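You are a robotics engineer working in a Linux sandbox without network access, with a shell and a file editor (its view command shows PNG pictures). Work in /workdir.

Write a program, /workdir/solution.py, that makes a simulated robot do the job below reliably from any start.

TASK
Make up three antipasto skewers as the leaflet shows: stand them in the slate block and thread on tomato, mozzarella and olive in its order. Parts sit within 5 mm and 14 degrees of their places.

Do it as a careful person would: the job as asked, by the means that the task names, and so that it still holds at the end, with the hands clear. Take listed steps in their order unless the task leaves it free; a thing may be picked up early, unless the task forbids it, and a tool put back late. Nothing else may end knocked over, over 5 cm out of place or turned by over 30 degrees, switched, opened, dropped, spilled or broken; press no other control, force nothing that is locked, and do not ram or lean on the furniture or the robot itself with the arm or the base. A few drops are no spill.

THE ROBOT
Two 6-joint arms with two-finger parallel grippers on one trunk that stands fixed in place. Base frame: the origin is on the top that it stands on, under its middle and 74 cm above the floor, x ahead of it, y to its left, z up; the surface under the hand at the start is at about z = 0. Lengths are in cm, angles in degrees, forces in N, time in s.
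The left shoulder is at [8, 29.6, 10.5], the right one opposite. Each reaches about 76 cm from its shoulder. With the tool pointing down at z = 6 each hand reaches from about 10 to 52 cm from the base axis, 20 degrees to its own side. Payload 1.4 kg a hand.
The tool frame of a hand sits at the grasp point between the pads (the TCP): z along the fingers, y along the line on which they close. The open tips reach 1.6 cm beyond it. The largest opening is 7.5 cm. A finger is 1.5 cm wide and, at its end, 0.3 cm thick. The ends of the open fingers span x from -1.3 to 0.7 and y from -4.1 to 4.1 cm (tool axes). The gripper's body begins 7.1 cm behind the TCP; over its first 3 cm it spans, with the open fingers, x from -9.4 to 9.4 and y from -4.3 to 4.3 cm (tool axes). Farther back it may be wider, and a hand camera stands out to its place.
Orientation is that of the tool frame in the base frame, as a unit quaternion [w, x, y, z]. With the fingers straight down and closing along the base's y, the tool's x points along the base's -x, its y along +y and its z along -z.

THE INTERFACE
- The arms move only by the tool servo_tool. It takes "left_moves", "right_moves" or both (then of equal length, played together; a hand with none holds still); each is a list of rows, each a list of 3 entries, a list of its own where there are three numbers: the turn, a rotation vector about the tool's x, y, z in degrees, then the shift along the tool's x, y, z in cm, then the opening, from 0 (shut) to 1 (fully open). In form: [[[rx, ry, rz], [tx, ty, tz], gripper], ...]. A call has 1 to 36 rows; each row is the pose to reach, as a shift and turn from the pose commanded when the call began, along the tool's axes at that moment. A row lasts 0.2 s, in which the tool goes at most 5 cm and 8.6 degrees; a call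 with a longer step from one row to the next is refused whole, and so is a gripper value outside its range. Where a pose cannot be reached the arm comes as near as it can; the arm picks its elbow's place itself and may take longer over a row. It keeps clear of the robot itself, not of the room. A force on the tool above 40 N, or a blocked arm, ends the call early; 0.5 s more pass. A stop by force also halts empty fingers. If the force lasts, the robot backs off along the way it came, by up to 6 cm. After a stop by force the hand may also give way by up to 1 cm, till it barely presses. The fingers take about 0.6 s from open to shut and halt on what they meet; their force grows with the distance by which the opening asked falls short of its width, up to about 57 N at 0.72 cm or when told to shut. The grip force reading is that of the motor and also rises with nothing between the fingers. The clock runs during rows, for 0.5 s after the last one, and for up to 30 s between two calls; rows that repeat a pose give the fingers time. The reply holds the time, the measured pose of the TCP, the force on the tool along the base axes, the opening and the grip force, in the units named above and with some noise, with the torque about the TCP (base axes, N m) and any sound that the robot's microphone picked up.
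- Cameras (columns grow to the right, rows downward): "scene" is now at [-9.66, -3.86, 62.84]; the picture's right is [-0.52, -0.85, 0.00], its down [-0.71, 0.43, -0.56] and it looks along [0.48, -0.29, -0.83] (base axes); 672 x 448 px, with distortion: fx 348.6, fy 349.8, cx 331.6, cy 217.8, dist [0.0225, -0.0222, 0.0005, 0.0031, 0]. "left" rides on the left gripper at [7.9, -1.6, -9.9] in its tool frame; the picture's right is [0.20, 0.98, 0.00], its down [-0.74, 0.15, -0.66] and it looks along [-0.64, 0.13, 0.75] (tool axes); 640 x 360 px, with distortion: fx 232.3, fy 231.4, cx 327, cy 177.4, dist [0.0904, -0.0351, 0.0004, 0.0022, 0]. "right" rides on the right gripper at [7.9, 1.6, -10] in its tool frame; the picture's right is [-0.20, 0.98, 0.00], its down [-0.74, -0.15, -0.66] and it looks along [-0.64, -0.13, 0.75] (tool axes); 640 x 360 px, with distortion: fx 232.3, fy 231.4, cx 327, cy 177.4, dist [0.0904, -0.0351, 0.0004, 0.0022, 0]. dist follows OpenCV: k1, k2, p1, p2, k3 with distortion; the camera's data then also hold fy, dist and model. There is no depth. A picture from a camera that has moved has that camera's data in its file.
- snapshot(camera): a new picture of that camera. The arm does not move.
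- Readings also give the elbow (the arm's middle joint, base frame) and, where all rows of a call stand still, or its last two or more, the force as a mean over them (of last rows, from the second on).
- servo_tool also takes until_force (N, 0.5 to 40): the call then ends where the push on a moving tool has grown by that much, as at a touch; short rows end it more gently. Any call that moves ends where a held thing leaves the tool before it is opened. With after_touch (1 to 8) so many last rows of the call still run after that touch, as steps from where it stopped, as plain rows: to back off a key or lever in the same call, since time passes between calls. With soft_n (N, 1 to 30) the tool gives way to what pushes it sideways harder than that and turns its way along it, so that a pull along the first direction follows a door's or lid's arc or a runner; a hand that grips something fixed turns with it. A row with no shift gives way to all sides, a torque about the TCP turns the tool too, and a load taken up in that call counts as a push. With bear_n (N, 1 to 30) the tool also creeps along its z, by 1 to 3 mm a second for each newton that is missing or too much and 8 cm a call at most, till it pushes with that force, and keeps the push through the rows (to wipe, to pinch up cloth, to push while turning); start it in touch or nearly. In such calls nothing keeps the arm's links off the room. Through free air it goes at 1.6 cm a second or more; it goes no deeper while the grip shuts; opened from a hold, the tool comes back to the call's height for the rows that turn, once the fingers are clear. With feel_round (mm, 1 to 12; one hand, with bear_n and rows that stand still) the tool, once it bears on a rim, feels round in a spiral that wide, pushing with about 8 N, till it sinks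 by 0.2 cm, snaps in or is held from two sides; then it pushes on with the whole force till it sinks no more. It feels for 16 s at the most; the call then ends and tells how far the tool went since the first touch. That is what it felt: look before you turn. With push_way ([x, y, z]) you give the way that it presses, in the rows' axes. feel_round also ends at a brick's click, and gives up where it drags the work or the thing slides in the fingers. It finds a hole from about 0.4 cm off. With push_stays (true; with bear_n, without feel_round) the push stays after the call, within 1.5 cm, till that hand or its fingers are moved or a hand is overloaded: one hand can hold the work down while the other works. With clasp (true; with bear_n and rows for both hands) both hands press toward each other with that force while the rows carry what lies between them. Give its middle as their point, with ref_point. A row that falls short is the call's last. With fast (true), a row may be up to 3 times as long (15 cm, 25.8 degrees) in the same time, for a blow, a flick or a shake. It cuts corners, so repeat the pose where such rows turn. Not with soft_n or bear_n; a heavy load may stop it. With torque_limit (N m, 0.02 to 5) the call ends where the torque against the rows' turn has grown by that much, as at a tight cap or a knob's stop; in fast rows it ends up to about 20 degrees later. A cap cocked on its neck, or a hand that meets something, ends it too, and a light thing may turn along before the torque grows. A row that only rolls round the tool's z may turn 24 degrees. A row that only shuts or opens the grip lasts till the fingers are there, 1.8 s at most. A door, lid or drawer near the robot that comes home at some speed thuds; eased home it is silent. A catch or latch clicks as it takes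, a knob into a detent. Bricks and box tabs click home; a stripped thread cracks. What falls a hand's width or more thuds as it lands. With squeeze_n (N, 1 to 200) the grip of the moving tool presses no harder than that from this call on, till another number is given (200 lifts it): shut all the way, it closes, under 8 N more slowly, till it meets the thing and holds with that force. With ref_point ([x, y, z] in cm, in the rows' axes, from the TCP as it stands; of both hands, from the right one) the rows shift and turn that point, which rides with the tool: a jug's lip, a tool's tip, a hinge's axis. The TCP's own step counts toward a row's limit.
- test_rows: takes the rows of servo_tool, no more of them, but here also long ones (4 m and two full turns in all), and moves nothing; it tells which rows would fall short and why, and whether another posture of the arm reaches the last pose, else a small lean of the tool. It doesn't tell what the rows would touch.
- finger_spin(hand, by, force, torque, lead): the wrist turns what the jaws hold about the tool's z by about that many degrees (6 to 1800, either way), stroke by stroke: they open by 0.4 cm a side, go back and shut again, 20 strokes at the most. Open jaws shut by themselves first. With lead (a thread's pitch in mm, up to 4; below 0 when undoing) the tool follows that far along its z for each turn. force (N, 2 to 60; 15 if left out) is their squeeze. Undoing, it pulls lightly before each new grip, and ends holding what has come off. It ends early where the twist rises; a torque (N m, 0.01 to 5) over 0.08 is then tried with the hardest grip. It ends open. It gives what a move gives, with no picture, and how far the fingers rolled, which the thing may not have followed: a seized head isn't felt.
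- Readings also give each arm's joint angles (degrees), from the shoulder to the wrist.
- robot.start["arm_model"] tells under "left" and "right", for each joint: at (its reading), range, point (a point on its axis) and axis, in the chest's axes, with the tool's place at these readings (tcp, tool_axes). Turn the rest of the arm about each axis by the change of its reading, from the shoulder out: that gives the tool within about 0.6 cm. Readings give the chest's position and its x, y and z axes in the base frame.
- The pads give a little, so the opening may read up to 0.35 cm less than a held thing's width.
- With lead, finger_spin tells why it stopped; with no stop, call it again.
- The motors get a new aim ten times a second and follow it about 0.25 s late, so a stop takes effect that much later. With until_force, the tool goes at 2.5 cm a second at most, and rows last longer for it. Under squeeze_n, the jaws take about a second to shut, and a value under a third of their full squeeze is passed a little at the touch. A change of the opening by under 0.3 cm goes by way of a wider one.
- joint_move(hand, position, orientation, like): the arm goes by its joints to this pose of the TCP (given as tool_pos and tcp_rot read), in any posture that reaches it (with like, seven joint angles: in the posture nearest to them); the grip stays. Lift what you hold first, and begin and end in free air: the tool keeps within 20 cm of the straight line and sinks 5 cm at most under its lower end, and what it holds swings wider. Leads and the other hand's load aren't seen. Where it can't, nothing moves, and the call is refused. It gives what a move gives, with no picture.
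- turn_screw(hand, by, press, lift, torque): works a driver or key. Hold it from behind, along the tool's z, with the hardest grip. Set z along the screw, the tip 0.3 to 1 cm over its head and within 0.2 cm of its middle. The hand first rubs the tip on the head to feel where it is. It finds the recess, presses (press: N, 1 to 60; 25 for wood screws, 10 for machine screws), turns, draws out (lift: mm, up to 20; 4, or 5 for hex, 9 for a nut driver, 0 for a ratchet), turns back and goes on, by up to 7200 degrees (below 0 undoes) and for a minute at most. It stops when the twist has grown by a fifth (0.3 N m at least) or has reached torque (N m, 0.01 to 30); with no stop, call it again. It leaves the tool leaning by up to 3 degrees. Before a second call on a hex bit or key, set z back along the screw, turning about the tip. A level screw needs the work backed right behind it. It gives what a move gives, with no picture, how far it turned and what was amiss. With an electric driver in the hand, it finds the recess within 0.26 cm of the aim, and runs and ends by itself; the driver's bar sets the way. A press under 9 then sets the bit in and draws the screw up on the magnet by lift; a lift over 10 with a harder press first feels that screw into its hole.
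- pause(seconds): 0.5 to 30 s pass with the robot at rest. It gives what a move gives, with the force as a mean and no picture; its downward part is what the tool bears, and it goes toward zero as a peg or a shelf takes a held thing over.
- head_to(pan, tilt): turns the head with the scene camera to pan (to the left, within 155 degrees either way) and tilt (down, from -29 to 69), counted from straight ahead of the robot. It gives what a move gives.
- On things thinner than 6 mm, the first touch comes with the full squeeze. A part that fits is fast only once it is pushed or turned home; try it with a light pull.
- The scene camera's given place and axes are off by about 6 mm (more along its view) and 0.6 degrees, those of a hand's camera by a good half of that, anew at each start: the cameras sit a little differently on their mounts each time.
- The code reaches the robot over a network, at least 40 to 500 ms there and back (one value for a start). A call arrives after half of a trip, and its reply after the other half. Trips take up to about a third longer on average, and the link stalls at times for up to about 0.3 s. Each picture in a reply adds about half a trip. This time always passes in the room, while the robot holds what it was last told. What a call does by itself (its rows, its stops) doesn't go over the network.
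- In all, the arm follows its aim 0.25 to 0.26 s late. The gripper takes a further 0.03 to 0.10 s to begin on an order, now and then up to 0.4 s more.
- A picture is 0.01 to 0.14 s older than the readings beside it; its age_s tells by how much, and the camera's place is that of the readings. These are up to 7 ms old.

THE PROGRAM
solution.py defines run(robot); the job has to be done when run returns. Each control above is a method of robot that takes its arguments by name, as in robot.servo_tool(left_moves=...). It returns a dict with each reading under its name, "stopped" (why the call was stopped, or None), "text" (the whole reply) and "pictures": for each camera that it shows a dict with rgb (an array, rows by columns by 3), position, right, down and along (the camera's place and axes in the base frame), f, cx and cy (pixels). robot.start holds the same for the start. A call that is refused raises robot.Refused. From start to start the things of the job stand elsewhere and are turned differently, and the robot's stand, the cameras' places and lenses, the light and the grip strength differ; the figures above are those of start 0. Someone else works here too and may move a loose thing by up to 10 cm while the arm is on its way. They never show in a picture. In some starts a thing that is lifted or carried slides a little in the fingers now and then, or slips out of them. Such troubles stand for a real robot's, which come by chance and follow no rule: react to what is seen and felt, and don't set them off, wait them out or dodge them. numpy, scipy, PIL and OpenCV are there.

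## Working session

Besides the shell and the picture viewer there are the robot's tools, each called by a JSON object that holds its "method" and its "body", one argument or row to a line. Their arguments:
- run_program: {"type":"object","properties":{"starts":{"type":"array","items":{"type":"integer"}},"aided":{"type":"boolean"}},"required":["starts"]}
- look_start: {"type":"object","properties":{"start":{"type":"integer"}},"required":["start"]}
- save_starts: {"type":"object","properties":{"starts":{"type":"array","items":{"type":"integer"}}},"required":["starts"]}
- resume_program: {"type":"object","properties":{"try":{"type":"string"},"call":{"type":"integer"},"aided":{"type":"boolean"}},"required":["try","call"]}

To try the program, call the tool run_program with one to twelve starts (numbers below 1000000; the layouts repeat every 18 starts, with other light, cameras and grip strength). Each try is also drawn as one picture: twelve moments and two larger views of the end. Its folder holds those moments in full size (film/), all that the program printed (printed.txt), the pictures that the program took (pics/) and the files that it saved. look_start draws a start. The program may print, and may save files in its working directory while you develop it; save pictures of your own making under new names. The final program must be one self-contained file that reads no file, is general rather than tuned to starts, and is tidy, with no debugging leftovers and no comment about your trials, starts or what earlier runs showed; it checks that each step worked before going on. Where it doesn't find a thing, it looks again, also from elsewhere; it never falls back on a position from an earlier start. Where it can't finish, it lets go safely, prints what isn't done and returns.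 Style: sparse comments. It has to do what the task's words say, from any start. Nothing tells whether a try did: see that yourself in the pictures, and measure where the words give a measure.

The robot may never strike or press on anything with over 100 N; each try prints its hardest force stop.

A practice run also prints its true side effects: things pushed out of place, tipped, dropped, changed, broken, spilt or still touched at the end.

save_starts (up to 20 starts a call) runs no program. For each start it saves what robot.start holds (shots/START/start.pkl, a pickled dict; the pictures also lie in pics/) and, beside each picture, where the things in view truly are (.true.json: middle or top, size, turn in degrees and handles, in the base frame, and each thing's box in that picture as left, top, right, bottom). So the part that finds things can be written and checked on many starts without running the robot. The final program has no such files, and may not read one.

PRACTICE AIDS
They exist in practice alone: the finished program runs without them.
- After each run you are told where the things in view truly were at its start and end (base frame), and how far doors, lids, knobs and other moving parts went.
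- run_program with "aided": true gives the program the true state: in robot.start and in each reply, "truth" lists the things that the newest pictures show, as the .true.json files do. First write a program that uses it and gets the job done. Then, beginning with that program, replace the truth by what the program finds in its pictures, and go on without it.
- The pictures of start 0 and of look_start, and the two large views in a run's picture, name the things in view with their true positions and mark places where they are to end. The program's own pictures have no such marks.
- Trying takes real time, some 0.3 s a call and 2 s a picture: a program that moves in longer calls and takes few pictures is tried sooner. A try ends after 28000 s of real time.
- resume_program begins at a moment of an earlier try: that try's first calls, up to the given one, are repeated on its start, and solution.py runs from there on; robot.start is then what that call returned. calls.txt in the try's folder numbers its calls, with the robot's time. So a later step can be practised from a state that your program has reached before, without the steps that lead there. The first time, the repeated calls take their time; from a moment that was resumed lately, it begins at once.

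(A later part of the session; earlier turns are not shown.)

View /workdir/tmp/a.png

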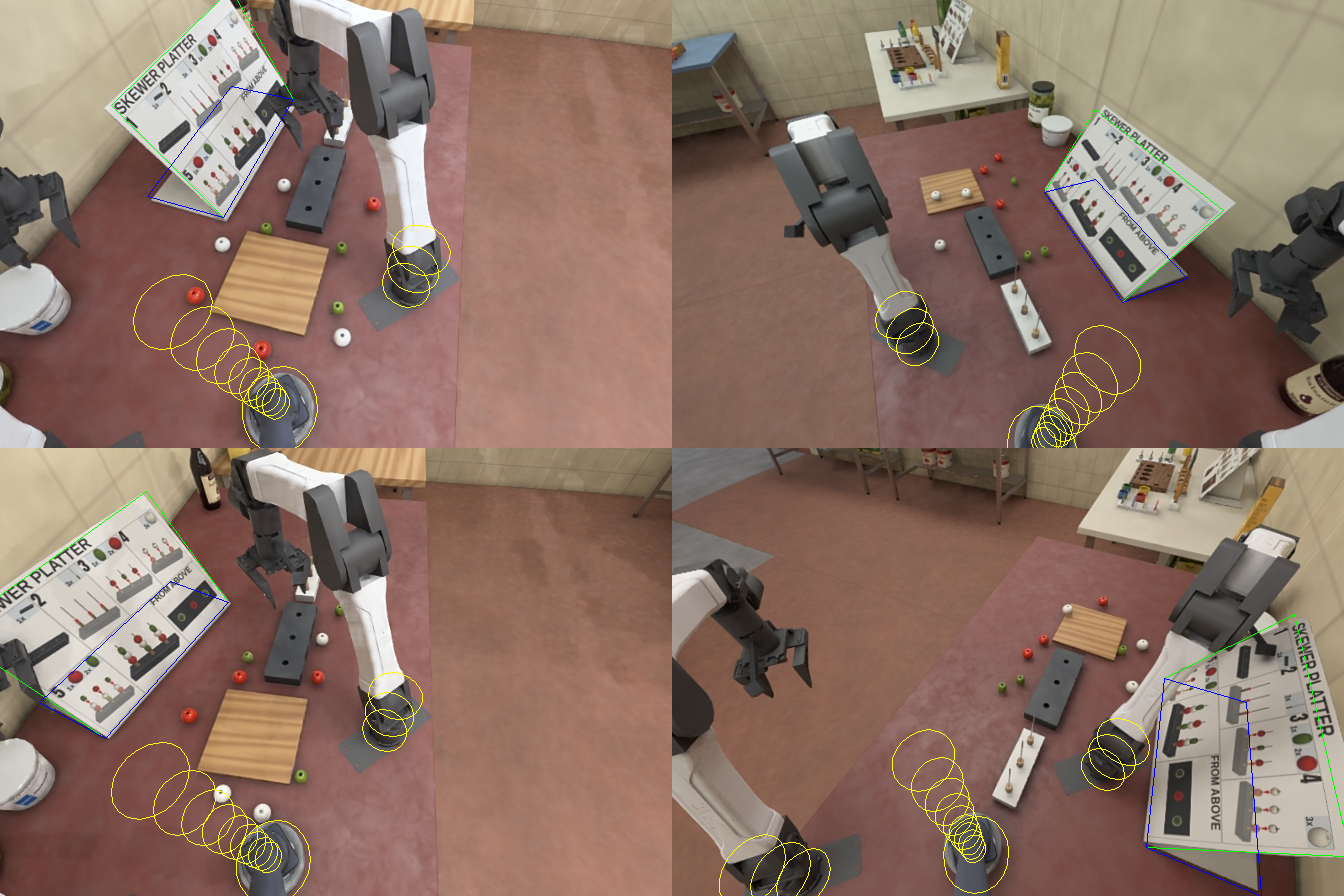

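```bash
cd /workdir; ls; ls dev tmp runs; wc -l dev/*.py tmp/*.py; cat dev/p1_math.py dev/p2_view.py
```

```text
dev
pics
runs
shots
solution.py
start0
tmp
dev:
base.py
cam.py
e1.py
e2.py
e3.py
e4.py
kin.py
mont.py
p1_math.py
p2_view.py
p3_find.py
p4_arm.py

runs:
002_start1
003_start0
004_start0
005_start0
007_start0
007_start18
007_start6
008_start0
008_start6

tmp:
007_start0.pkl
007_start0.png
007_start18.pkl
007_start18.png
007_start6.pkl
007_start6.png
a.png
b.png
cal.py
col.py
dims.py
fitm.py
g.py
lib.py
t1.py
tile.py
tile0.png
tile1.png
tile2.png
z.py
   44 dev/base.py
   19 dev/cam.py
   23 dev/e1.py
   18 dev/e2.py
   28 dev/e3.py
   31 dev/e4.py
   29 dev/kin.py
   14 dev/mont.py
  119 dev/p1_math.py
  166 dev/p2_view.py
  146 dev/p3_find.py
  210 dev/p4_arm.py
   39 tmp/cal.py
   41 tmp/col.py
   16 tmp/dims.py
   32 tmp/fitm.py
    8 tmp/g.py
   19 tmp/lib.py
   21 tmp/t1.py
   19 tmp/tile.py
    7 tmp/z.py
 1049 total
"""Stands three skewers in the slate block and threads tomato, mozzarella and olive on them.

The head camera maps the table. The hand camera, located by the slate's outline, guides every
grasp and insertion, since the arm's own readings are some millimetres and degrees off.
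Lengths are in cm, angles in degrees.
"""
import copy
import itertools

import cv2
import numpy as np
from scipy import ndimage
from scipy.optimize import least_squares
from scipy.spatial.transform import Rotation

UP = np.array([0.0, 0.0, 1.0])
DOWN = np.diag([-1.0, 1.0, -1.0])


def norm(v):
    return np.linalg.norm(v, axis=-1)


def unit(v):
    v = np.asarray(v, float)
    return v / np.maximum(norm(v), 1e-9)[..., None]


def wrap(a, period=360.0):
    return (a + period / 2) % period - period / 2


def heading(v):
    return np.degrees(np.arctan2(v[..., 1], v[..., 0]))


def angle(a, b):
    return np.degrees(np.arccos(np.clip(np.sum(unit(a) * unit(b), -1), -1, 1)))


def about(axis, a):
    a = np.radians(np.asarray(a, float))
    M = np.zeros(a.shape + (3, 3))
    i, j = (axis + 1) % 3, (axis + 2) % 3
    M[..., axis, axis] = 1
    M[..., i, i] = M[..., j, j] = np.cos(a)
    M[..., j, i] = np.sin(a)
    M[..., i, j] = -np.sin(a)
    return M


def turn(v):
    return cv2.Rodrigues(np.radians(np.asarray(v, float)))[0]


def turn_of(R):
    return np.degrees(Rotation.from_matrix(R).as_rotvec())


def swing(a, b):
    """The shortest rotation that takes direction a to direction b."""
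    return turn(unit(np.cross(a, b)) * angle(a, b))


def attitude(yaw, pitch):
    """Fingers down, leaning by pitch toward the heading yaw, away from the hand camera."""
    return about(2, yaw) @ about(1, -np.asarray(pitch, float)) @ DOWN


def across(axis):
    a = unit(np.cross(axis, UP if abs(axis[2]) < 0.9 else [1.0, 0.0, 0.0]))
    return a, np.cross(axis, a)


def ring(centre, radius, n, axis=UP):
    """Points on a circle and their tangents."""
    a, b = across(axis)
    t = np.linspace(0, 2 * np.pi, n, endpoint=False)[:, None]
    return centre + radius * (np.cos(t) * a + np.sin(t) * b), np.cos(t) * b - np.sin(t) * a


def line(a, b, n):
    a, b = np.asarray(a, float), np.asarray(b, float)
    t = ((np.arange(n) + 0.5) / n)[:, None]
    return a + t * (b - a), np.tile(unit(b - a), (n, 1))


def joined(parts):
    return tuple(np.concatenate(p) for p in zip(*parts))


class Pose:
    def __init__(self, p, R):
        self.p, self.R = np.array(p, float), np.array(R, float)

    @staticmethod
    def flat(x, y, yaw):
        return Pose([x, y, 0.0], about(2, yaw))

    def __call__(self, points):
        return np.asarray(points, float) @ self.R.T + self.p

    def __matmul__(self, other):
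        return Pose(self(other.p), self.R @ other.R)

    def local(self, points):
        return (np.asarray(points, float) - self.p) @ self.R

    def inv(self):
        return Pose(-self.p @ self.R, self.R.T)

    def shifted(self, by):
        return Pose(self.p + by, self.R)

    def nudged(self, x):
        return Pose(self.p + x[:3], turn(x[3:6]) @ self.R)

    def plan(self):
        return np.array([self.p[0], self.p[1], heading(self.R[:, 0])])


# ---------------------------------------------------------------- pictures

class View:
    def __init__(self, pic):
        self.rgb = np.asarray(pic["rgb"], np.float32)
        self.smooth = cv2.GaussianBlur(400 * (self.rgb / 255) ** 2.2, (0, 0), 0.7)
        self.size = np.array(self.rgb.shape[1::-1])
        self.f = np.array([pic["f"], pic.get("fy", pic["f"])])
        self.centre = np.array([pic["cx"], pic["cy"]])
        self.dist = np.array(pic.get("dist", np.zeros(5)), float)
        u, _, vt = np.linalg.svd(np.array([pic["right"], pic["down"], pic["along"]], float).T)
        self.pose = Pose(pic["position"], u @ vt)
        self.hidden = np.zeros(self.rgb.shape[:2], np.uint8)
        self.classify()

    def classify(self):
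        """Sorts pixels by colour, with greys as the white balance and the table as the exposure."""
        log = np.log(cv2.GaussianBlur(self.rgb, (0, 0), 0.8) + 8)
        rg, gb, light = log[..., 0] - log[..., 1], log[..., 1] - log[..., 2], log.max(2)
        grey = (np.abs(rg - 0.03) < 0.15) & (np.abs(gb - 0.01) < 0.13) & (light > 4.0)
        if grey.sum() > 500:
            rg, gb = rg - np.median(rg[grey]), gb - np.median(gb[grey])
        table = (rg > 0.25) & (rg < 0.75) & (gb < 0.16)
        light = light - np.median(light[table] if table.sum() > 500 else light)
        plain = (rg < 0.17) & (gb < 0.22)
        self.is_ = {
            "tomato": (rg > 0.72) & (rg + 0.5 * light + 0.5 * gb > 0.95),
            "olive": (rg < 0.06) & (gb > 0.42),
            "mozzarella": plain & (light > 0.1),
            "white": plain & (gb < 0.15) & (light > 0.1),
            "slate": plain & (light < 0.1),
            "wood": (rg > 0.08) & (rg < 0.45) & (gb > 0.2) & (light > 0.1),
            "table": (rg > 0.2) & (rg < 0.8) & (gb < 0.2),
        }

    def at(self, pose):
        view = copy.copy(self)
        view.pose = pose
        return view

    def project(self, points):
        q = self.pose.local(points)
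        z = np.maximum(q[..., 2], 0.05)
        x, y = q[..., 0] / z, q[..., 1] / z
        r2 = np.minimum(x * x + y * y, 2.6)
        k1, k2, p1, p2, k3 = self.dist
        g = 1 + r2 * (k1 + r2 * (k2 + r2 * k3))
        xc, yc = np.clip(x, -2, 2), np.clip(y, -2, 2)
        u = x * g + 2 * p1 * xc * yc + p2 * (r2 + 2 * xc * xc)
        v = y * g + p1 * (r2 + 2 * yc * yc) + 2 * p2 * xc * yc
        return np.stack([u, v], -1) * self.f + self.centre

    def ray(self, uv):
        uv = np.asarray(uv, float)
        n = cv2.undistortPoints(((uv - self.centre) / self.f).reshape(-1, 1, 2), np.eye(3), self.dist)
        d = np.c_[n.reshape(-1, 2), np.ones(len(n))] @ self.pose.R.T
        return unit(d).reshape(uv.shape[:-1] + (3,))

    def on_level(self, uv, z):
        d = self.ray(uv)
        return self.pose.p + d * (z - self.pose.p[2]) / np.minimum(d[..., 2:], -1e-3)

    def sample(self, uv, image=None):
        image = self.smooth if image is None else image
        uv = np.asarray(uv, np.float32)
        flat = np.clip(uv.reshape(-1, 2), -9, 2000)
        pad = np.zeros((-len(flat) % 512, 2), np.float32)
        grid = np.concatenate([flat, pad]).reshape(-1, 512, 2)
        out = cv2.remap(image, grid, None, cv2.INTER_LINEAR, borderMode=cv2.BORDER_REPLICATE)
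        return out.reshape((-1,) + image.shape[2:])[:len(flat)].reshape(uv.shape[:-1] + image.shape[2:])

    def shows(self, uv, border=3):
        inside = np.all((uv > border) & (uv < self.size - 1 - border), -1)
        return inside & (self.sample(uv, self.hidden) == 0)

    def hide(self, points, grow=0):
        points = np.asarray(points, float)
        points = points[self.pose.local(points)[:, 2] > 0.5]
        if len(points) < 2:
            return
        hull = cv2.convexHull(np.clip(self.project(points), -3000, 3000).round().astype(np.int32))
        cv2.fillConvexPoly(self.hidden, hull, 255)
        if grow:
            cv2.polylines(self.hidden, [hull], True, 255, 2 * grow + 1)

    def hide_balls(self, centres, radii):
        depth = self.pose.local(centres)[:, 2]
        for c, r, z in zip(centres, radii, depth):
            if z > r + 1 and angle(c - self.pose.p, self.pose.R[:, 2]) < 75:
                self.hide(ring(c, r, 10, unit(c - self.pose.p))[0], 1)

    def outline(self, points, tangents):
        uv = self.project(points)
        t = unit(self.project(points + 0.01 * tangents) - uv)
        return uv, np.stack([t[:, 1], -t[:, 0]], -1)


def find_edges(view, uv, normal, reach):
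    """Offset along each normal to the colour edge next to it, and that edge's strength."""
    t = np.arange(-reach - 1.0, reach + 1.01, 0.5)
    along = normal[:, ::-1] * [1, -1]
    spots = uv[:, None] + t[:, None] * normal[:, None]
    profile = sum(view.sample(spots + s * along[:, None]) for s in (-0.8, 0, 0.8)) / 3
    slope = norm(profile[:, 2:] - profile[:, :-2]) / (profile[:, 1:-1].mean((1, 2))[:, None] + 8)
    t = t[1:-1]
    peak = (slope[:, 1:-1] >= slope[:, :-2]) & (slope[:, 1:-1] >= slope[:, 2:])
    k = np.argmax(peak * slope[:, 1:-1] * np.exp(-0.5 * (t[1:-1] / reach) ** 2), 1) + 1
    rows = np.arange(len(uv))
    a, b, c = slope[rows, k - 1], slope[rows, k], slope[rows, k + 1]
    offset = t[k] + 0.25 * np.clip((a - c) / np.minimum(a - 2 * b + c, -1e-9), -1, 1)
    return offset, b * peak[rows, k - 1]


class Fit:
    """Moves the parameters x till outline(x), pixels and normals, lies on edges in the view.

    The prior has the given mean and spread, a covariance or a list of deviations."""

    def __init__(self, view, outline, mean, spread, reaches=(6, 4, 3, 2, 2), start=None):
        mean, spread = np.array(mean, float), np.array(spread, float)
        self.cov = spread if spread.ndim == 2 else np.diag(spread ** 2)
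        prior = np.linalg.inv(self.cov)
        self.x = x = np.array(mean if start is None else start, float)
        self.share, self.count, self.surprise, self.good = 0.0, 0, 0.0, None
        for reach in reaches:
            uv, normal = outline(x)
            seen = view.shows(uv)
            if seen.sum() < 6:
                return
            J = np.stack([np.sum((outline(x + 1e-3 * e)[0] - uv) * normal, 1) / 1e-3
                          for e in np.eye(len(x))], 1)[seen]
            offset, strength = find_edges(view, uv[seen], normal[seen], reach)
            trust = np.clip(strength / 0.04 - 0.6, 0, 1)
            step = np.zeros(len(x))
            for scale in np.geomspace(reach, max(reach / 5, 0.5), 5):
                w = trust / (1 + ((offset - J @ step) / scale) ** 2) ** 2 / 0.4 ** 2
                H = J.T @ (w[:, None] * J) + prior
                step = np.linalg.solve(H, J.T @ (w * offset) + prior @ (mean - x))
            x += step
        self.good = np.zeros(len(seen), bool)
        self.good[seen] = (np.abs(offset - J @ step) < 0.9) & (trust > 0.3)
        self.count = int(self.good.sum())
        self.share = self.count / seen.sum()
        self.cov = np.linalg.inv(H)
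        self.surprise = float(np.sqrt((x - mean) @ prior @ (x - mean)))


def block_edges(size, eye, step=0.5):
    """Visible edges of a box that stands on the origin, seen from eye."""
    half = np.array(size[:2]) / 2
    corners = half * np.array([[1, 1], [-1, 1], [-1, -1], [1, -1]])
    parts = []
    for a, b in zip(corners, np.roll(corners, -1, 0)):
        n = round(norm(b - a) / step)
        facing = np.dot(eye[:2] - a, unit(a + b)) / max(eye[2], 1.0)
        if not 0 < facing < 0.15:
            parts.append(line([*a, size[2]], [*b, size[2]], n))
        if facing > 0.15:
            parts.append(line([*a, 0], [*b, 0], n // 2))
    return joined(parts)


def box_corners(lo, hi):
    return np.array(list(itertools.product(*zip(lo, hi))), float)
```

```bash
cd /workdir; cat dev/p3_find.py dev/p4_arm.py; cat tmp/lib.py tmp/t1.py
```

```text
# ---------------------------------------------------------------- the things and how to find them

SLATE, HOLDER, BOARD = (23.0, 8.0, 2.7), (16.0, 5.0, 2.2), (18.0, 18.0, 1.2)
SLATE_HOLES, HOLDER_HOLES, HOLE_RADIUS = (-7.5, 0.0, 7.5), (-5.5, 0.0, 5.5), 0.745
HANDLE_RADIUS, HANDLE_LENGTH, SKEWER_LENGTH, PIN_RADIUS, SOCKET_FLOOR = 0.7, 3.5, 13.4, 0.15, 0.6
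LEAFLET_FACE = np.array([[-21, -9.65, 0], [21, -9.65, 0], [21, 5.4, 26.4], [-21, 5.4, 26.4]])
LEAFLET_FOOT = np.array([[-21, -9.65, 0], [21, -9.65, 0], [21, 9.65, 0], [-21, 9.65, 0]])

# Spheroids with cut ends: radius, half axis along the bore, half height.
SHAPES = {"tomato": (1.55, 1.45, 1.3), "mozzarella": (1.5, 1.4, 1.25), "olive": (1.15, 1.5, 1.35)}
BORE_RADIUS = 0.35

# The leaflet's steps 3 to 5: what goes on each skewer along the slate, lowest layer first.
LAYERS = (("tomato", "olive", "tomato"),
          ("mozzarella", "mozzarella", "mozzarella"),
          ("olive", "tomato", "olive"))

CELL = 0.5
GRID = np.stack(np.meshgrid(np.arange(-35, 100, CELL), np.arange(-90, 90, CELL), indexing="ij"), -1)


def colour_map(views, colour, level):
    """Seen from above: 1 where the views show this colour at that height, -1 where not, else 0."""
    points = np.dstack([GRID, np.full(GRID.shape[:2], level)])
    total, count = np.zeros((2,) + GRID.shape[:2], np.float32)
    for view in views:
        uv = view.project(points)
        seen = view.shows(uv)
        total += seen * (2 * view.sample(uv, view.is_[colour].astype(np.float32)) - 1)
        count += seen
    return total / np.maximum(count, 1)


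def find_block(views, size, colour, allowed=None, rim=2.0):
    """The plan (x, y, yaw) of the best rectangle of this colour, and its score, 1 at the most."""
    chart = colour_map(views, colour, size[2])
    if allowed is not None:
        chart[~allowed] = np.minimum(chart[~allowed], 0)
    n = int((np.hypot(*size[:2]) / 2 + rim) / CELL) + 1
    cells = np.stack(np.meshgrid(*[np.arange(-n, n + 1) * CELL] * 2, indexing="ij"), -1)
    best = None, -1.0
    for yaw in np.arange(0, 90 if size[0] == size[1] else 180, 4.0):
        out = (np.abs(cells @ about(2, yaw)[:2, :2]) - np.array(size[:2]) / 2).max(-1)
        inner, outer = out < 0, (out >= 0) & (out < rim)
        kernel = (inner / inner.sum() - outer / outer.sum()).astype(np.float32) / 2
        score = cv2.filter2D(chart, -1, kernel, borderType=cv2.BORDER_CONSTANT)
        k = np.unravel_index(score.argmax(), score.shape)
        if score[k] > best[1]:
            best = np.r_[GRID[k], yaw], float(score[k])
    return best


def slate_edges(eye):
    holes = [ring(np.array([x, 0, SLATE[2]]), HOLE_RADIUS, 16) for x in SLATE_HOLES]
    return joined([block_edges(SLATE, eye)] + holes)


def refine_block(view, plan, edges):
    """Fits a block's plan to one view; edges(eye) gives its edges in its own frame."""
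    points, tangents = edges(Pose.flat(*plan).local(view.pose.p))

    def outline(x):
        pose = Pose.flat(*x)
        return view.outline(pose(points), tangents @ pose.R.T)

    return Fit(view, outline, plan, [1, 1, 4], (5, 3, 2, 2))


def leaflet_score(views, plans):
    u, v = (g.reshape(-1, 1) for g in np.meshgrid(np.linspace(0.02, 0.98, 11), np.linspace(0.03, 0.97, 7)))
    t = np.linspace(0, 1, 9)[:, None]
    a, b, c, d = LEAFLET_FACE
    face = a + u * (b - a) + v * (d - a)
    down, side = unit(a - d) * 1.6, np.array([1.6, 0, 0])
    rim = np.concatenate([a + t * (b - a) + down, d + t * (c - d) - down,
                          (a + t * (d - a) - side)[3:], (b + t * (c - b) + side)[3:]])
    weights = np.r_[np.full(len(face), 1 / len(face)), np.full(len(rim), -0.7 / len(rim))]
    points = np.einsum("nij,mj->nmi", about(2, plans[:, 2]), np.r_[face, rim])
    points[..., :2] += plans[:, None, :2]
    total, count = np.zeros((2,) + points.shape[:2])
    for view in views:
        white = cv2.morphologyEx(view.is_["white"].astype(np.float32), cv2.MORPH_CLOSE, np.ones((5, 5)))
        uv = view.project(points)
        seen = view.shows(uv)
        total += seen * (2 * view.sample(uv, cv2.GaussianBlur(white, (0, 0), 2)) - 1)
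        count += seen
    return (total / np.maximum(count, 1)) @ weights


def find_leaflet(views, near=None):
    """The plan of the leaflet's stand, its face toward the camera, and a score."""
    if near is None:
        plans = np.array(list(itertools.product(np.arange(-20, 95, 5.0), np.arange(-80, 81, 5.0),
                                                np.arange(-180, 180, 12.0))))
        plans = plans[np.abs(wrap(heading(plans[:, :2] - views[0].pose.p[:2]) - 90 - plans[:, 2])) < 62]
        plans = plans[np.argsort(-leaflet_score(views, plans))[:8]]
    else:
        plans = np.array([near])
    steps = np.array(list(itertools.product((-1, 0, 1), repeat=3))) * [1, 1, 2.5]
    for size in (3, 2, 2, 1, 1, 1, 0.5, 0.5):
        tries = plans[:, None] + size * steps
        score = leaflet_score(views, tries.reshape(-1, 3)).reshape(len(plans), -1)
        plans = tries[np.arange(len(plans)), score.argmax(1)]
    return plans[score.max(1).argmax()], float(score.max())


def food_edges(kind, centre, axis, eye, n=36):
    """Points and tangents of a piece's silhouette."""
    a, c, h = SHAPES[kind]
    sight = unit(centre - eye)
    side = ring(np.zeros(3), 1.0, n, sight)[0]
    lean = np.full((n, 1), a / norm(centre - eye))
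    for _ in range(2):
        normal = side * np.sqrt(1 - lean ** 2) - sight * lean
        up = normal @ axis
        flat = normal - up[:, None] * axis
        z = np.clip(c * c * up / np.hypot(a * norm(flat), c * up), -h, h)
        rim = (a * np.sqrt(1 - (z / c) ** 2))[:, None] * unit(flat) + z[:, None] * axis
        lean = np.sum(rim * normal, 1)[:, None] / norm(centre - eye)
    return centre + rim, unit(np.cross(normal, centre + rim - eye))


def half_height(kind, axis):
    a, _, h = SHAPES[kind]
    return h if abs(axis[2]) > 0.7 else a


def food_blobs(view, kind):
    """Pixels at the middle of blobs with this food's colour and about its size on the table."""
    mask = view.is_[kind] & (view.hidden == 0)
    holes, n = ndimage.label(~mask)
    mask |= (np.bincount(holes.ravel()) < 350)[holes]
    depth = cv2.distanceTransform(mask.astype(np.uint8), cv2.DIST_L2, 5)
    depth = cv2.GaussianBlur(depth, (0, 0), 1.0)
    rows, cols = np.nonzero((depth > 1.3) & (depth == cv2.dilate(depth, np.ones((7, 7)))))
    found = []
    for row, col in sorted(zip(rows, cols), key=lambda k: -depth[k]):
        uv = np.array([col, row], float)
        distance = view.pose.local(view.on_level(uv, 1.5))[2]
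        radius = view.f[0] * SHAPES[kind][0] / max(distance, 1)
        fresh = all(norm(uv - other) > 1.3 * radius for other in found)
        if fresh and 0.5 * radius < depth[row, col] + 0.8 < 1.5 * radius and distance < 125:
            found.append(uv)
    return found


# ---------------------------------------------------------------- the arms

UPPER_ARM, FOREARM, WRIST, ELBOW_KINK = 26.4, 25.22, 7.4, 13.76
TCP_OFFSET = np.array([4.4, 0.0, 16.64])
# Finger sections in the tool frame: z, x of the back edge, x of the front edge, thickness.
FINGER = ((1.6, -0.7, 0.7, 0.3), (0.9, -1.3, 0.7, 0.4), (0.0, -2.0, 0.7, 0.55), (-1.1, -2.8, 0.8, 0.8),
          (-2.5, -3.9, 0.8, 1.3), (-4.0, -5.3, 0.9, 1.9), (-5.3, -7.0, 0.9, 2.3), (-6.3, -9.4, 1.0, 2.4))
FULL_OPENING = 7.5
# Joint friction is repeatable if each joint always arrives from the same side, over this much.
RUN_UP = np.array([1.1, 1.7, 1.7, -1.7, -1.8, 1.7])


def forward(q, base):
    """TCP position, tool rotation and the points shoulder, elbow, wrist and hand pivot."""
    q = np.asarray(q, float)
    Z = about(2, q[..., 0])
    shoulder = base + 2 * Z[..., 0]
    elbow = shoulder + UPPER_ARM * (Z @ about(1, q[..., 1]))[..., 2]
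    wrist = elbow + FOREARM * (Z @ about(1, q[..., 1] + q[..., 2] - ELBOW_KINK))[..., 2]
    A = Z @ about(1, q[..., 1:4].sum(-1) - 180)
    pivot = wrist - WRIST * A[..., 2]
    R = A @ about(0, q[..., 4]) @ DOWN @ about(2, q[..., 5])
    return pivot + R @ TCP_OFFSET, R, (shoulder, elbow, wrist, pivot)


def inverse(p, R, base):
    """Joint angles for a tool pose; out of reach, the elbow comes out straight."""
    pivot = p - R @ TCP_OFFSET - base
    q1 = heading(pivot)
    L = np.swapaxes(about(2, q1), -1, -2) @ R
    lean = np.arctan2(L[..., 0, 2], -L[..., 2, 2])
    q5 = np.degrees(np.arcsin(np.clip(L[..., 1, 2], -1, 1)))
    r = norm(pivot[..., :2]) - 2 - WRIST * np.sin(lean)
    h = pivot[..., 2] + WRIST * np.cos(lean)
    bend = np.arccos(np.clip((r * r + h * h - UPPER_ARM ** 2 - FOREARM ** 2) / (2 * UPPER_ARM * FOREARM), -1, 1))
    q2 = np.degrees(np.arctan2(r, h) - np.arctan2(FOREARM * np.sin(bend), UPPER_ARM + FOREARM * np.cos(bend)))
    q3 = np.degrees(bend) + ELBOW_KINK
    M = np.swapaxes(about(1, -np.degrees(lean)) @ about(0, q5) @ DOWN, -1, -2) @ L
    return np.stack([q1, q2, q3, 180 - np.degrees(lean) - q2 - q3, q5, heading(M[..., 0])], -1)


def joint_error(q, cal):
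    """True joint angles less the read ones: offsets, and sag under gravity."""
    error = np.broadcast_to(cal[:6], np.shape(q)).copy()
    hand = np.sin(np.radians(q[..., 1:4].sum(-1)))
    error[..., 1] += cal[6] * (np.sin(np.radians(q[..., 1])) + 0.5 * hand)
    error[..., 2] += cal[7] * hand
    error[..., 3] += cal[8] * hand
    return error


class Arm:
    def __init__(self, robot, side):
        self.robot, self.side = robot, side
        start = robot.start
        model = start["arm_model"][side]
        self.base = np.round(start["chest position"], 1) + [*model["point"][0][:2], model["point"][1][2]]
        low, high = model["range"][0]
        first = sorted(np.array([low, high]) * model["axis"][0][2])
        self.low = np.array([first[0] + 5, -80, 21, -82, -80, -113])
        self.high = np.array([first[1] - 5, 110, 168, 85, 80, 113])
        self.read(start)
        self.aim = Pose(*forward(self.q, self.base)[:2])
        self.opening = self.width
        self.mount = self.aim.inv() @ View(start["pictures"][side]).pose
        # Joint offsets, sag, and the shift and turn of the camera on its mount.
        self.cal = np.zeros(15)
        self.cov = np.diag(np.array([0.7, 1, 1.5, 1.5, 3, 4] + [0.5] * 3 + [0.25] * 3 + [0.35] * 3) ** 2)
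        self.lag = 0.2 * RUN_UP
        self.load = np.zeros((0, 4))
        self.synced = True

    def read(self, reply):
        w, x, y, z = reply[self.side + "_tcp_rot"]
        R = Rotation.from_quat([x, y, z, w]).as_matrix()
        self.q = inverse(np.array(reply[self.side + "_tool_pos"], float), R, self.base)
        self.width = reply[self.side + "_gripper_width"]
        self.force = np.array(reply[self.side + "_wrist_force"], float)

    def tool(self, q=None, cal=None):
        q, cal = self.q if q is None else q, self.cal if cal is None else cal
        return Pose(*forward(q + joint_error(q, cal), self.base)[:2])

    def eye(self, cal=None):
        return self.mount.nudged((self.cal if cal is None else cal)[9:15])

    def solve(self, p, R):
        true = inverse(np.asarray(p, float), R, self.base)
        return true - joint_error(true - self.cal[:6], self.cal)

    def allows(self, q):
        return np.all((q >= self.low) & (q <= self.high), -1)

    def hand_balls(self, width):
        """Rows of x, y, z, radius and the room wanted around each ball, in the tool frame."""
        balls = []
        for z, back, front, thick in FINGER:
            r = thick / 2
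            for x in np.linspace(back + r, front - r, 2 + int((front - back) / 2.2)):
                z_in = min(z, 1.6 - r) if z > -6 else z - 0.9
                balls += [(x, s * (width / 2 + r), z_in, r, 0.3 + 0.12 * (1.6 - z)) for s in (-1, 1)]
        balls += [(x, y, -7.9, 1.2, 1.0) for x in np.linspace(-8.2, -0.2, 5) for y in (-3.1, -1, 1, 3.1)]
        balls += [(-4.4, 0, z, 3.3, 1.5) for z in (-11, -14)]
        lens = self.mount.p - 0.8 * self.mount.R[:, 2]
        balls += [(*lens, 1.8, 1.2)] + [(x, lens[1] * x / 8, -11.6, 0.8, 1.2) for x in (0, 2, 4, 6)]
        return np.array(balls + [(*b, 0.8) for b in self.load])

    def body(self, q, width):
        """Balls that cover the arm at the joint angles q: centres, radii, wanted room; the last
        nine are the arm's links."""
        q = np.atleast_2d(q)
        p, R, (shoulder, elbow, wrist, pivot) = forward(q + joint_error(q, self.cal), self.base)
        hand = self.hand_balls(width)
        links = [pivot, wrist] + [wrist + t * (elbow - wrist) + UP for t in (0.25, 0.5, 0.75)]
        links += [elbow + t * (shoulder - elbow) for t in (0, 0.25, 0.5, 0.75)]
        centres = np.concatenate([np.einsum("nij,mj->nmi", R, hand[:, :3]) + p[:, None], np.stack(links, 1)], 1)
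        return (centres, np.r_[hand[:, 3], 5, 4.5, 4.5, 4.5, 5, 6, 5, 4.2, 4.2],
                np.r_[hand[:, 4], [2.0] * 9], (shoulder, elbow))

    def hide_hand(self, view, tool):
        for s in (-1, 1):
            for sections in (FINGER[:4], FINGER[3:7]):
                view.hide(tool([[x, s * (self.width / 2 + t), z] for z, back, front, thick in sections
                                for x in (back, front + 0.1) for t in (-0.02, thick)]), 3)
            view.hide(tool(box_corners([-8, s * self.width / 2, -7], [1, s * (self.width / 2 + 2.4), -5.2])), 6)
        view.hide(tool(box_corners([-9, -5, -9], [1.2, 5, -6.3])), 5)

    def rows(self, path, opening):
        p, R, _ = forward(np.array(path), self.base)
        grip = float(np.clip(opening / FULL_OPENING, 0, 1))
        return [[turn_of(self.aim.R.T @ r).tolist(), self.aim.local(x).tolist(), grip] for x, r in zip(p, R)]

    def commanded(self):
        return inverse(self.aim.p, self.aim.R, self.base)

    def play(self, path, opening=None, **options):
        """Runs one row for each set of joint angles; gives the reason if it was stopped."""
        self.opening = self.opening if opening is None else opening
        for k in range(0, len(path), 22):
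            part = path[k:k + 22]
            reply = self.robot.servo_tool(**{self.side + "_moves": self.rows(part, self.opening)}, **options)
            self.read(reply)
            self.aim = Pose(*forward(part[-1], self.base)[:2])
            off = Pose(*forward(self.q, self.base)[:2])
            astray = norm(off.p - self.aim.p) > 1.8 or norm(turn_of(off.R.T @ self.aim.R)) > 5
            if reply["stopped"] or astray or "bear_n" in options:
                self.aim, self.synced = off, False
                return reply["stopped"] or ("fell short" if astray else None)
        return None

    def steps(self, points, pace=4.0, start=None):
        """The joint path through these points, cut into rows of at most pace cm."""
        path = [self.commanded() if start is None else start]
        for q in points:
            fine = np.linspace(path[-1], q, 9)
            p, R, _ = forward(fine, self.base)
            spin = np.degrees(Rotation.from_matrix(np.swapaxes(R[:-1], 1, 2) @ R[1:]).magnitude())
            n = int(np.ceil(8 * max(norm(np.diff(p, axis=0)).max() / pace, spin.max() / 7.5, 1e-3)))
            path += list(np.linspace(path[-1], q, n + 1)[1:])
        return path[1:]

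    def glide(self, points, pace=4.0, **options):
        return self.play(self.steps(points, pace), **options)

    def straight(self, by, pace=1.5, **options):
        """Shifts the tool along a straight line; where the wrist can't follow, the tool leans."""
        q = self.commanded()
        tool, n = self.tool(q), int(np.ceil(norm(by) / pace))
        points = self.solve(tool.p + np.linspace(0, 1, n + 1)[1:, None] * by, np.tile(tool.R, (n, 1, 1)))
        return self.glide(np.clip(points, np.minimum(self.low, q), np.maximum(self.high + 1.5, q)), pace + 0.2, **options)

    def grip(self, opening, **options):
        return self.play([self.commanded()] * 2, opening, **options)

    def sync(self):
        """Makes the robot's commanded pose known again after a stop, by a tiny absolute move."""
        if not self.synced:
            x, y, z, w = Rotation.from_matrix(self.aim.R).as_quat()
            try:
                self.read(self.robot.joint_move(hand=self.side, position=self.aim.p.tolist(),
                                                orientation=[w, x, y, z]))
                self.synced = True
            except self.robot.Refused:
                pass

    def settle(self, pose, point=np.zeros(3), within=0.06, tries=4):
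        """Brings the tool to a pose exactly, judged by a point that rides with it."""
        self.sync()
        goal = self.solve(pose.p, pose.R)
        for _ in range(tries):
            q = goal + self.lag
            first = self.steps([q - RUN_UP], 2.5)
            stopped = self.play(first + [q - t * RUN_UP for t in (1, 0.75, 0.5, 0.25, 0)])
            if stopped:
                return stopped
            self.lag = np.clip(self.lag + 0.7 * (goal - self.q), -1.5, 1.5)
            miss = self.tool()(point) - pose(point)
            if norm(miss[:2]) < within and abs(miss[2]) < 0.2:
                break
        return None

    def look(self):
        view = View(self.robot.snapshot(camera=self.side)["pictures"][self.side])
        read = view.pose @ self.mount.inv()
        self.q = inverse(read.p, read.R, self.base)
        view.pose = self.tool() @ self.eye()
        self.hide_hand(view, self.tool())
        return view
import sys,os,json,pickle,glob,time; sys.path.insert(0,'/workdir/dev')
for f in sorted(glob.glob('/workdir/dev/p[0-9]_*.py')): exec(compile(open(f).read(),f,'exec'))
np.set_printoptions(precision=2, suppress=True, linewidth=170)
class Fake:
    def __init__(s,n): s.start=pickle.load(open(f'/workdir/shots/{n}/start.pkl','rb'))
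def things(s):
    T={}
    for c in ('scene','left','right'):
        for t in json.load(open(f'/workdir/shots/{s}/pics/000_{c}.true.json'))['things']: T[(t['name'],tuple(t['centre']))]=t
    return list(T.values())
def bgr(v,dim=True):
    im=v.rgb[:,:,::-1].astype(np.uint8).copy()
    if dim: im[v.hidden>0]=im[v.hidden>0]//2+np.array([60,0,0],np.uint8)
    return im
def tile(ims,cols,fn,sc=1):
    H=max(i.shape[0] for i in ims);W=max(i.shape[1] for i in ims)
    M=np.zeros((-(-len(ims)//cols)*H,cols*W,3),np.uint8)
    for k,i in enumerate(ims): M[k//cols*H:k//cols*H+i.shape[0],k%cols*W:k%cols*W+i.shape[1]]=i
    cv2.imwrite(fn,cv2.resize(M,None,fx=sc,fy=sc,interpolation=cv2.INTER_AREA if sc<1 else cv2.INTER_CUBIC))
from lib import *
ims=[]
for s in sorted(map(int,os.listdir('shots'))):
    r=Fake(s); v=View(r.start['pictures']['scene']); T={t['name']:t for t in things(s)}
    allowed=np.ones(GRID.shape[:2],bool)
    for h in('left','right'):
        a=Arm(r,h); c,rad,_,_=a.body(a.q,7.5); v.hide_balls(c[0],rad+.5)
        v.hide(np.r_[ring(a.base*[1,1,0],5,10)[0],ring(a.base+4*UP,5,10)[0]]); v.hide(box_corners([-5,-11,0],[5,11,0])+a.base*[1,1,0])
    v.hide(np.r_[ring(np.zeros(3),6.5,10)[0],ring(np.array([-9,0,40]),3,10)[0]])
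    t0=time.time(); lf,ls=find_leaflet([v]); t1=time.time()
    v.hide(Pose.flat(*lf)(np.r_[LEAFLET_FACE,LEAFLET_FOOT]),4)
    sl,ss=find_block([v],SLATE,'slate'); f=refine_block(v,sl,slate_edges)
    bd,bs=find_block([v],BOARD,'wood'); g=refine_block(v,bd,lambda e:block_edges(BOARD,e))
    hd,hs=find_block([v],HOLDER,'white')
    def err(p,n,per): return (np.r_[p[:2]-T[n]['centre'][:2],wrap(p[2]-T[n]['yaw'],per)]).round(1) if n in T else p
    print(s,'leaf',err(lf,'leaflet',360),round(ls,2),'slate',err(f.x,'slate block',180),round(ss,2),round(f.share,2),'board',err(g.x,'beech board',90),round(bs,2),round(g.share,2),'hold',Pose.flat(*f.x).local([*hd[:2],0])[:2].round(1),round(hs,2),round(t1-t0,1),[len(food_blobs(v,k)) for k in SHAPES])
    im=bgr(v)
    for k in SHAPES:
        for u in food_blobs(v,k): cv2.circle(im,tuple(u.astype(int)),10,(0,255,255),1)
    ims.append(im)
tile([ims[k] for k in (0,5,7,16)],2,'tmp/a.png')
```

```bash
cd /workdir; time python3 tmp/t1.py
```

```text
0 leaf [-1.4 -0.2 -1. ] 1.07 slate [-1.5 -0.2 -0.5] 0.84 0.88 board [-1.3 -0.5 -0.3] 0.89 0.57 hold [  8.2 -61.4] 0.49 0.3 [3, 9, 3]
1 leaf [1.1 0.4 0.2] 0.76 slate [0.3 0.2 0.6] 0.73 0.99 board [ 0.2 -0.4  0.9] 0.9 0.64 hold [ 42.3 -43.6] 0.46 0.3 [3, 6, 3]
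2 leaf [ 0.4  0.  -1.5] 1.15 slate [-0.6 -0.4 -0. ] 0.84 1.0 board [-0.5 -0.6 -0.1] 0.93 0.58 hold [ 36.4 -42.9] 0.46 0.4 [3, 14, 3]
3 leaf [-0.8 -0.3 -0.2] 1.19 slate [-0.9 -0.5  0.2] 0.85 0.81 board [-1.  -1.   0.5] 0.88 0.54 hold [ 38.8 -45.5] 0.46 0.2 [3, 9, 3]
4 leaf [27.  29.3 31.2] 0.79 slate [ 0.4 -0.4  0. ] 0.64 0.95 board [ 0.3 -0.1 -0.2] 0.93 0.89 hold [ 15.4 -23.1] 0.6 0.4 [3, 12, 2]
5 leaf [ 7.2 -3.9  0.2] 0.82 slate [0.8 0.4 0.3] 0.81 0.95 board [ 0.9  0.8 -0.2] 0.83 0.97 hold [-23.6   0.2] 0.82 0.2 [3, 12, 3]
6 leaf [-0.1  0.1 -0.8] 0.91 slate [-0.7  0.1  0. ] 0.86 0.98 board [-0.9 -0.3 -0.9] 0.86 0.67 hold [-22.6   0.3] 0.81 0.3 [3, 3, 5]
7 leaf [-2.3 -4.4 -2.8] 0.69 slate [1.  0.  0.3] 0.84 0.99 board [1.3 0.1 0.1] 0.9 0.93 hold [23.  -0.2] 0.88 0.2 [3, 8, 4]
8 leaf [ 1.8  0.  -1.2] 1.29 slate [ 0.1 -0.   0.3] 0.8 0.98 board [-0.1 -0.   0.1] 0.87 0.8 hold [ 17.2 -59.3] 0.5 0.4 [3, 6, 3]
9 leaf [ 0.9 -0.2 -0.5] 1.44 slate [-1.1  0.9  0.3] 0.82 0.57 board [-0.1 -0.4  0.8] 0.95 0.71 hold [ 36.2 -46.2] 0.46 0.3 [3, 6, 3]
10 leaf [ 0.6 -0.2 -0.5] 1.4 slate [-0.1 -0.4  0.4] 0.83 0.95 board [-0.4 -0.6  0.2] 0.85 0.78 hold [ 36.3 -43.6] 0.42 0.4 [3, 11, 4]
11 leaf [ 0.3 -0.2 -0.8] 1.24 slate [-1.5  0.9 -0. ] 0.82 0.57 board [-0.6 -0.1  0.1] 0.91 0.79 hold [ 36.5 -44.4] 0.48 0.2 [3, 12, 3]
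12 leaf [ 68.    -9.   -49.75] 1.32 slate [ 1.  -0.2 -0.1] 0.77 0.91 board [ 0.8  0.  -0.2] 0.95 0.81 hold [  9.1 -65. ] 0.49 0.4 [3, 7, 3]
13 leaf [ 0.  -0.3 -1.8] 1.06 slate [-0.7 -0.2 -0.5] 0.84 0.86 board [-0.2 -0.2 -0.3] 0.92 0.47 hold [ 36.5 -43.4] 0.51 0.3 [3, 10, 2]
14 leaf [ 0.8 -0.1 -2. ] 1.41 slate [-0.1 -0.5  0. ] 0.82 0.98 board [-0.4 -0.3  0. ] 0.87 0.82 hold [ 41.3 -45.2] 0.46 0.4 [3, 6, 3]
15 leaf [ 64.   -14.   -41.75] 1.34 slate [0.6 0.6 0.1] 0.82 0.97 board [0.4 0.6 0.3] 0.85 0.79 hold [-23.3  -0. ] 0.75 0.2 [3, 10, 3]
16 leaf [-0.3  1.  -0.8] 0.84 slate [-1.   0.8  0.5] 0.72 0.97 board [-1.4  0.9  0.9] 0.91 0.89 hold [ 38.2 -46.9] 0.46 0.3 [3, 7, 4]
17 leaf [0.4 0.2 0.5] 1.18 slate [-0.5 -0.3  0.6] 0.85 0.95 board [-1.4 -0.4  0.5] 0.85 0.74 hold [-22.5   0.2] 0.83 0.2 [2, 5, 6]
18 leaf [ 1.1  1.3 -0.2] 1.17 slate [0.  1.  0.4] 0.83 0.98 board [21.2  -7.64 45.57] 0.92 0.49 hold [ 35.8 -45. ] 0.38 0.4 [3, 3, 3]
20 leaf [ 2.4 -0.5 -1.5] 1.45 slate [ 1.3 -1.   0.5] 0.78 0.94 board [ 0.9 -1.   0.4] 0.94 0.86 hold [ 36.7 -43.4] 0.47 0.3 [3, 7, 3]
35 leaf [-0.6 -0.3  0.5] 0.95 slate [-1.4 -0.4  0.3] 0.85 0.99 board [-1.7 -0.5 -0.4] 0.83 0.68 hold [-23.1   0.3] 0.8 0.3 [3, 17, 6]
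1002 leaf [ 1.7 -0.4 -1.8] 1.39 slate [ 0.5 -0.4 -0.2] 0.8 1.0 board [ 0.5 -0.3 -0.3] 0.95 0.86 hold [ 41.2 -45.2] 0.49 0.3 [3, 10, 3]
5003 leaf [-0.6 -0.3  0.5] 0.99 slate [-1.4 -0.4 -0.2] 0.87 0.97 board [-1.6 -0.9 -0.2] 0.83 0.67 hold [-22.4   0.1] 0.82 0.4 [3, 5, 6]
real	0m31.346s
user	0m31.869s
sys	0m1.850s
```

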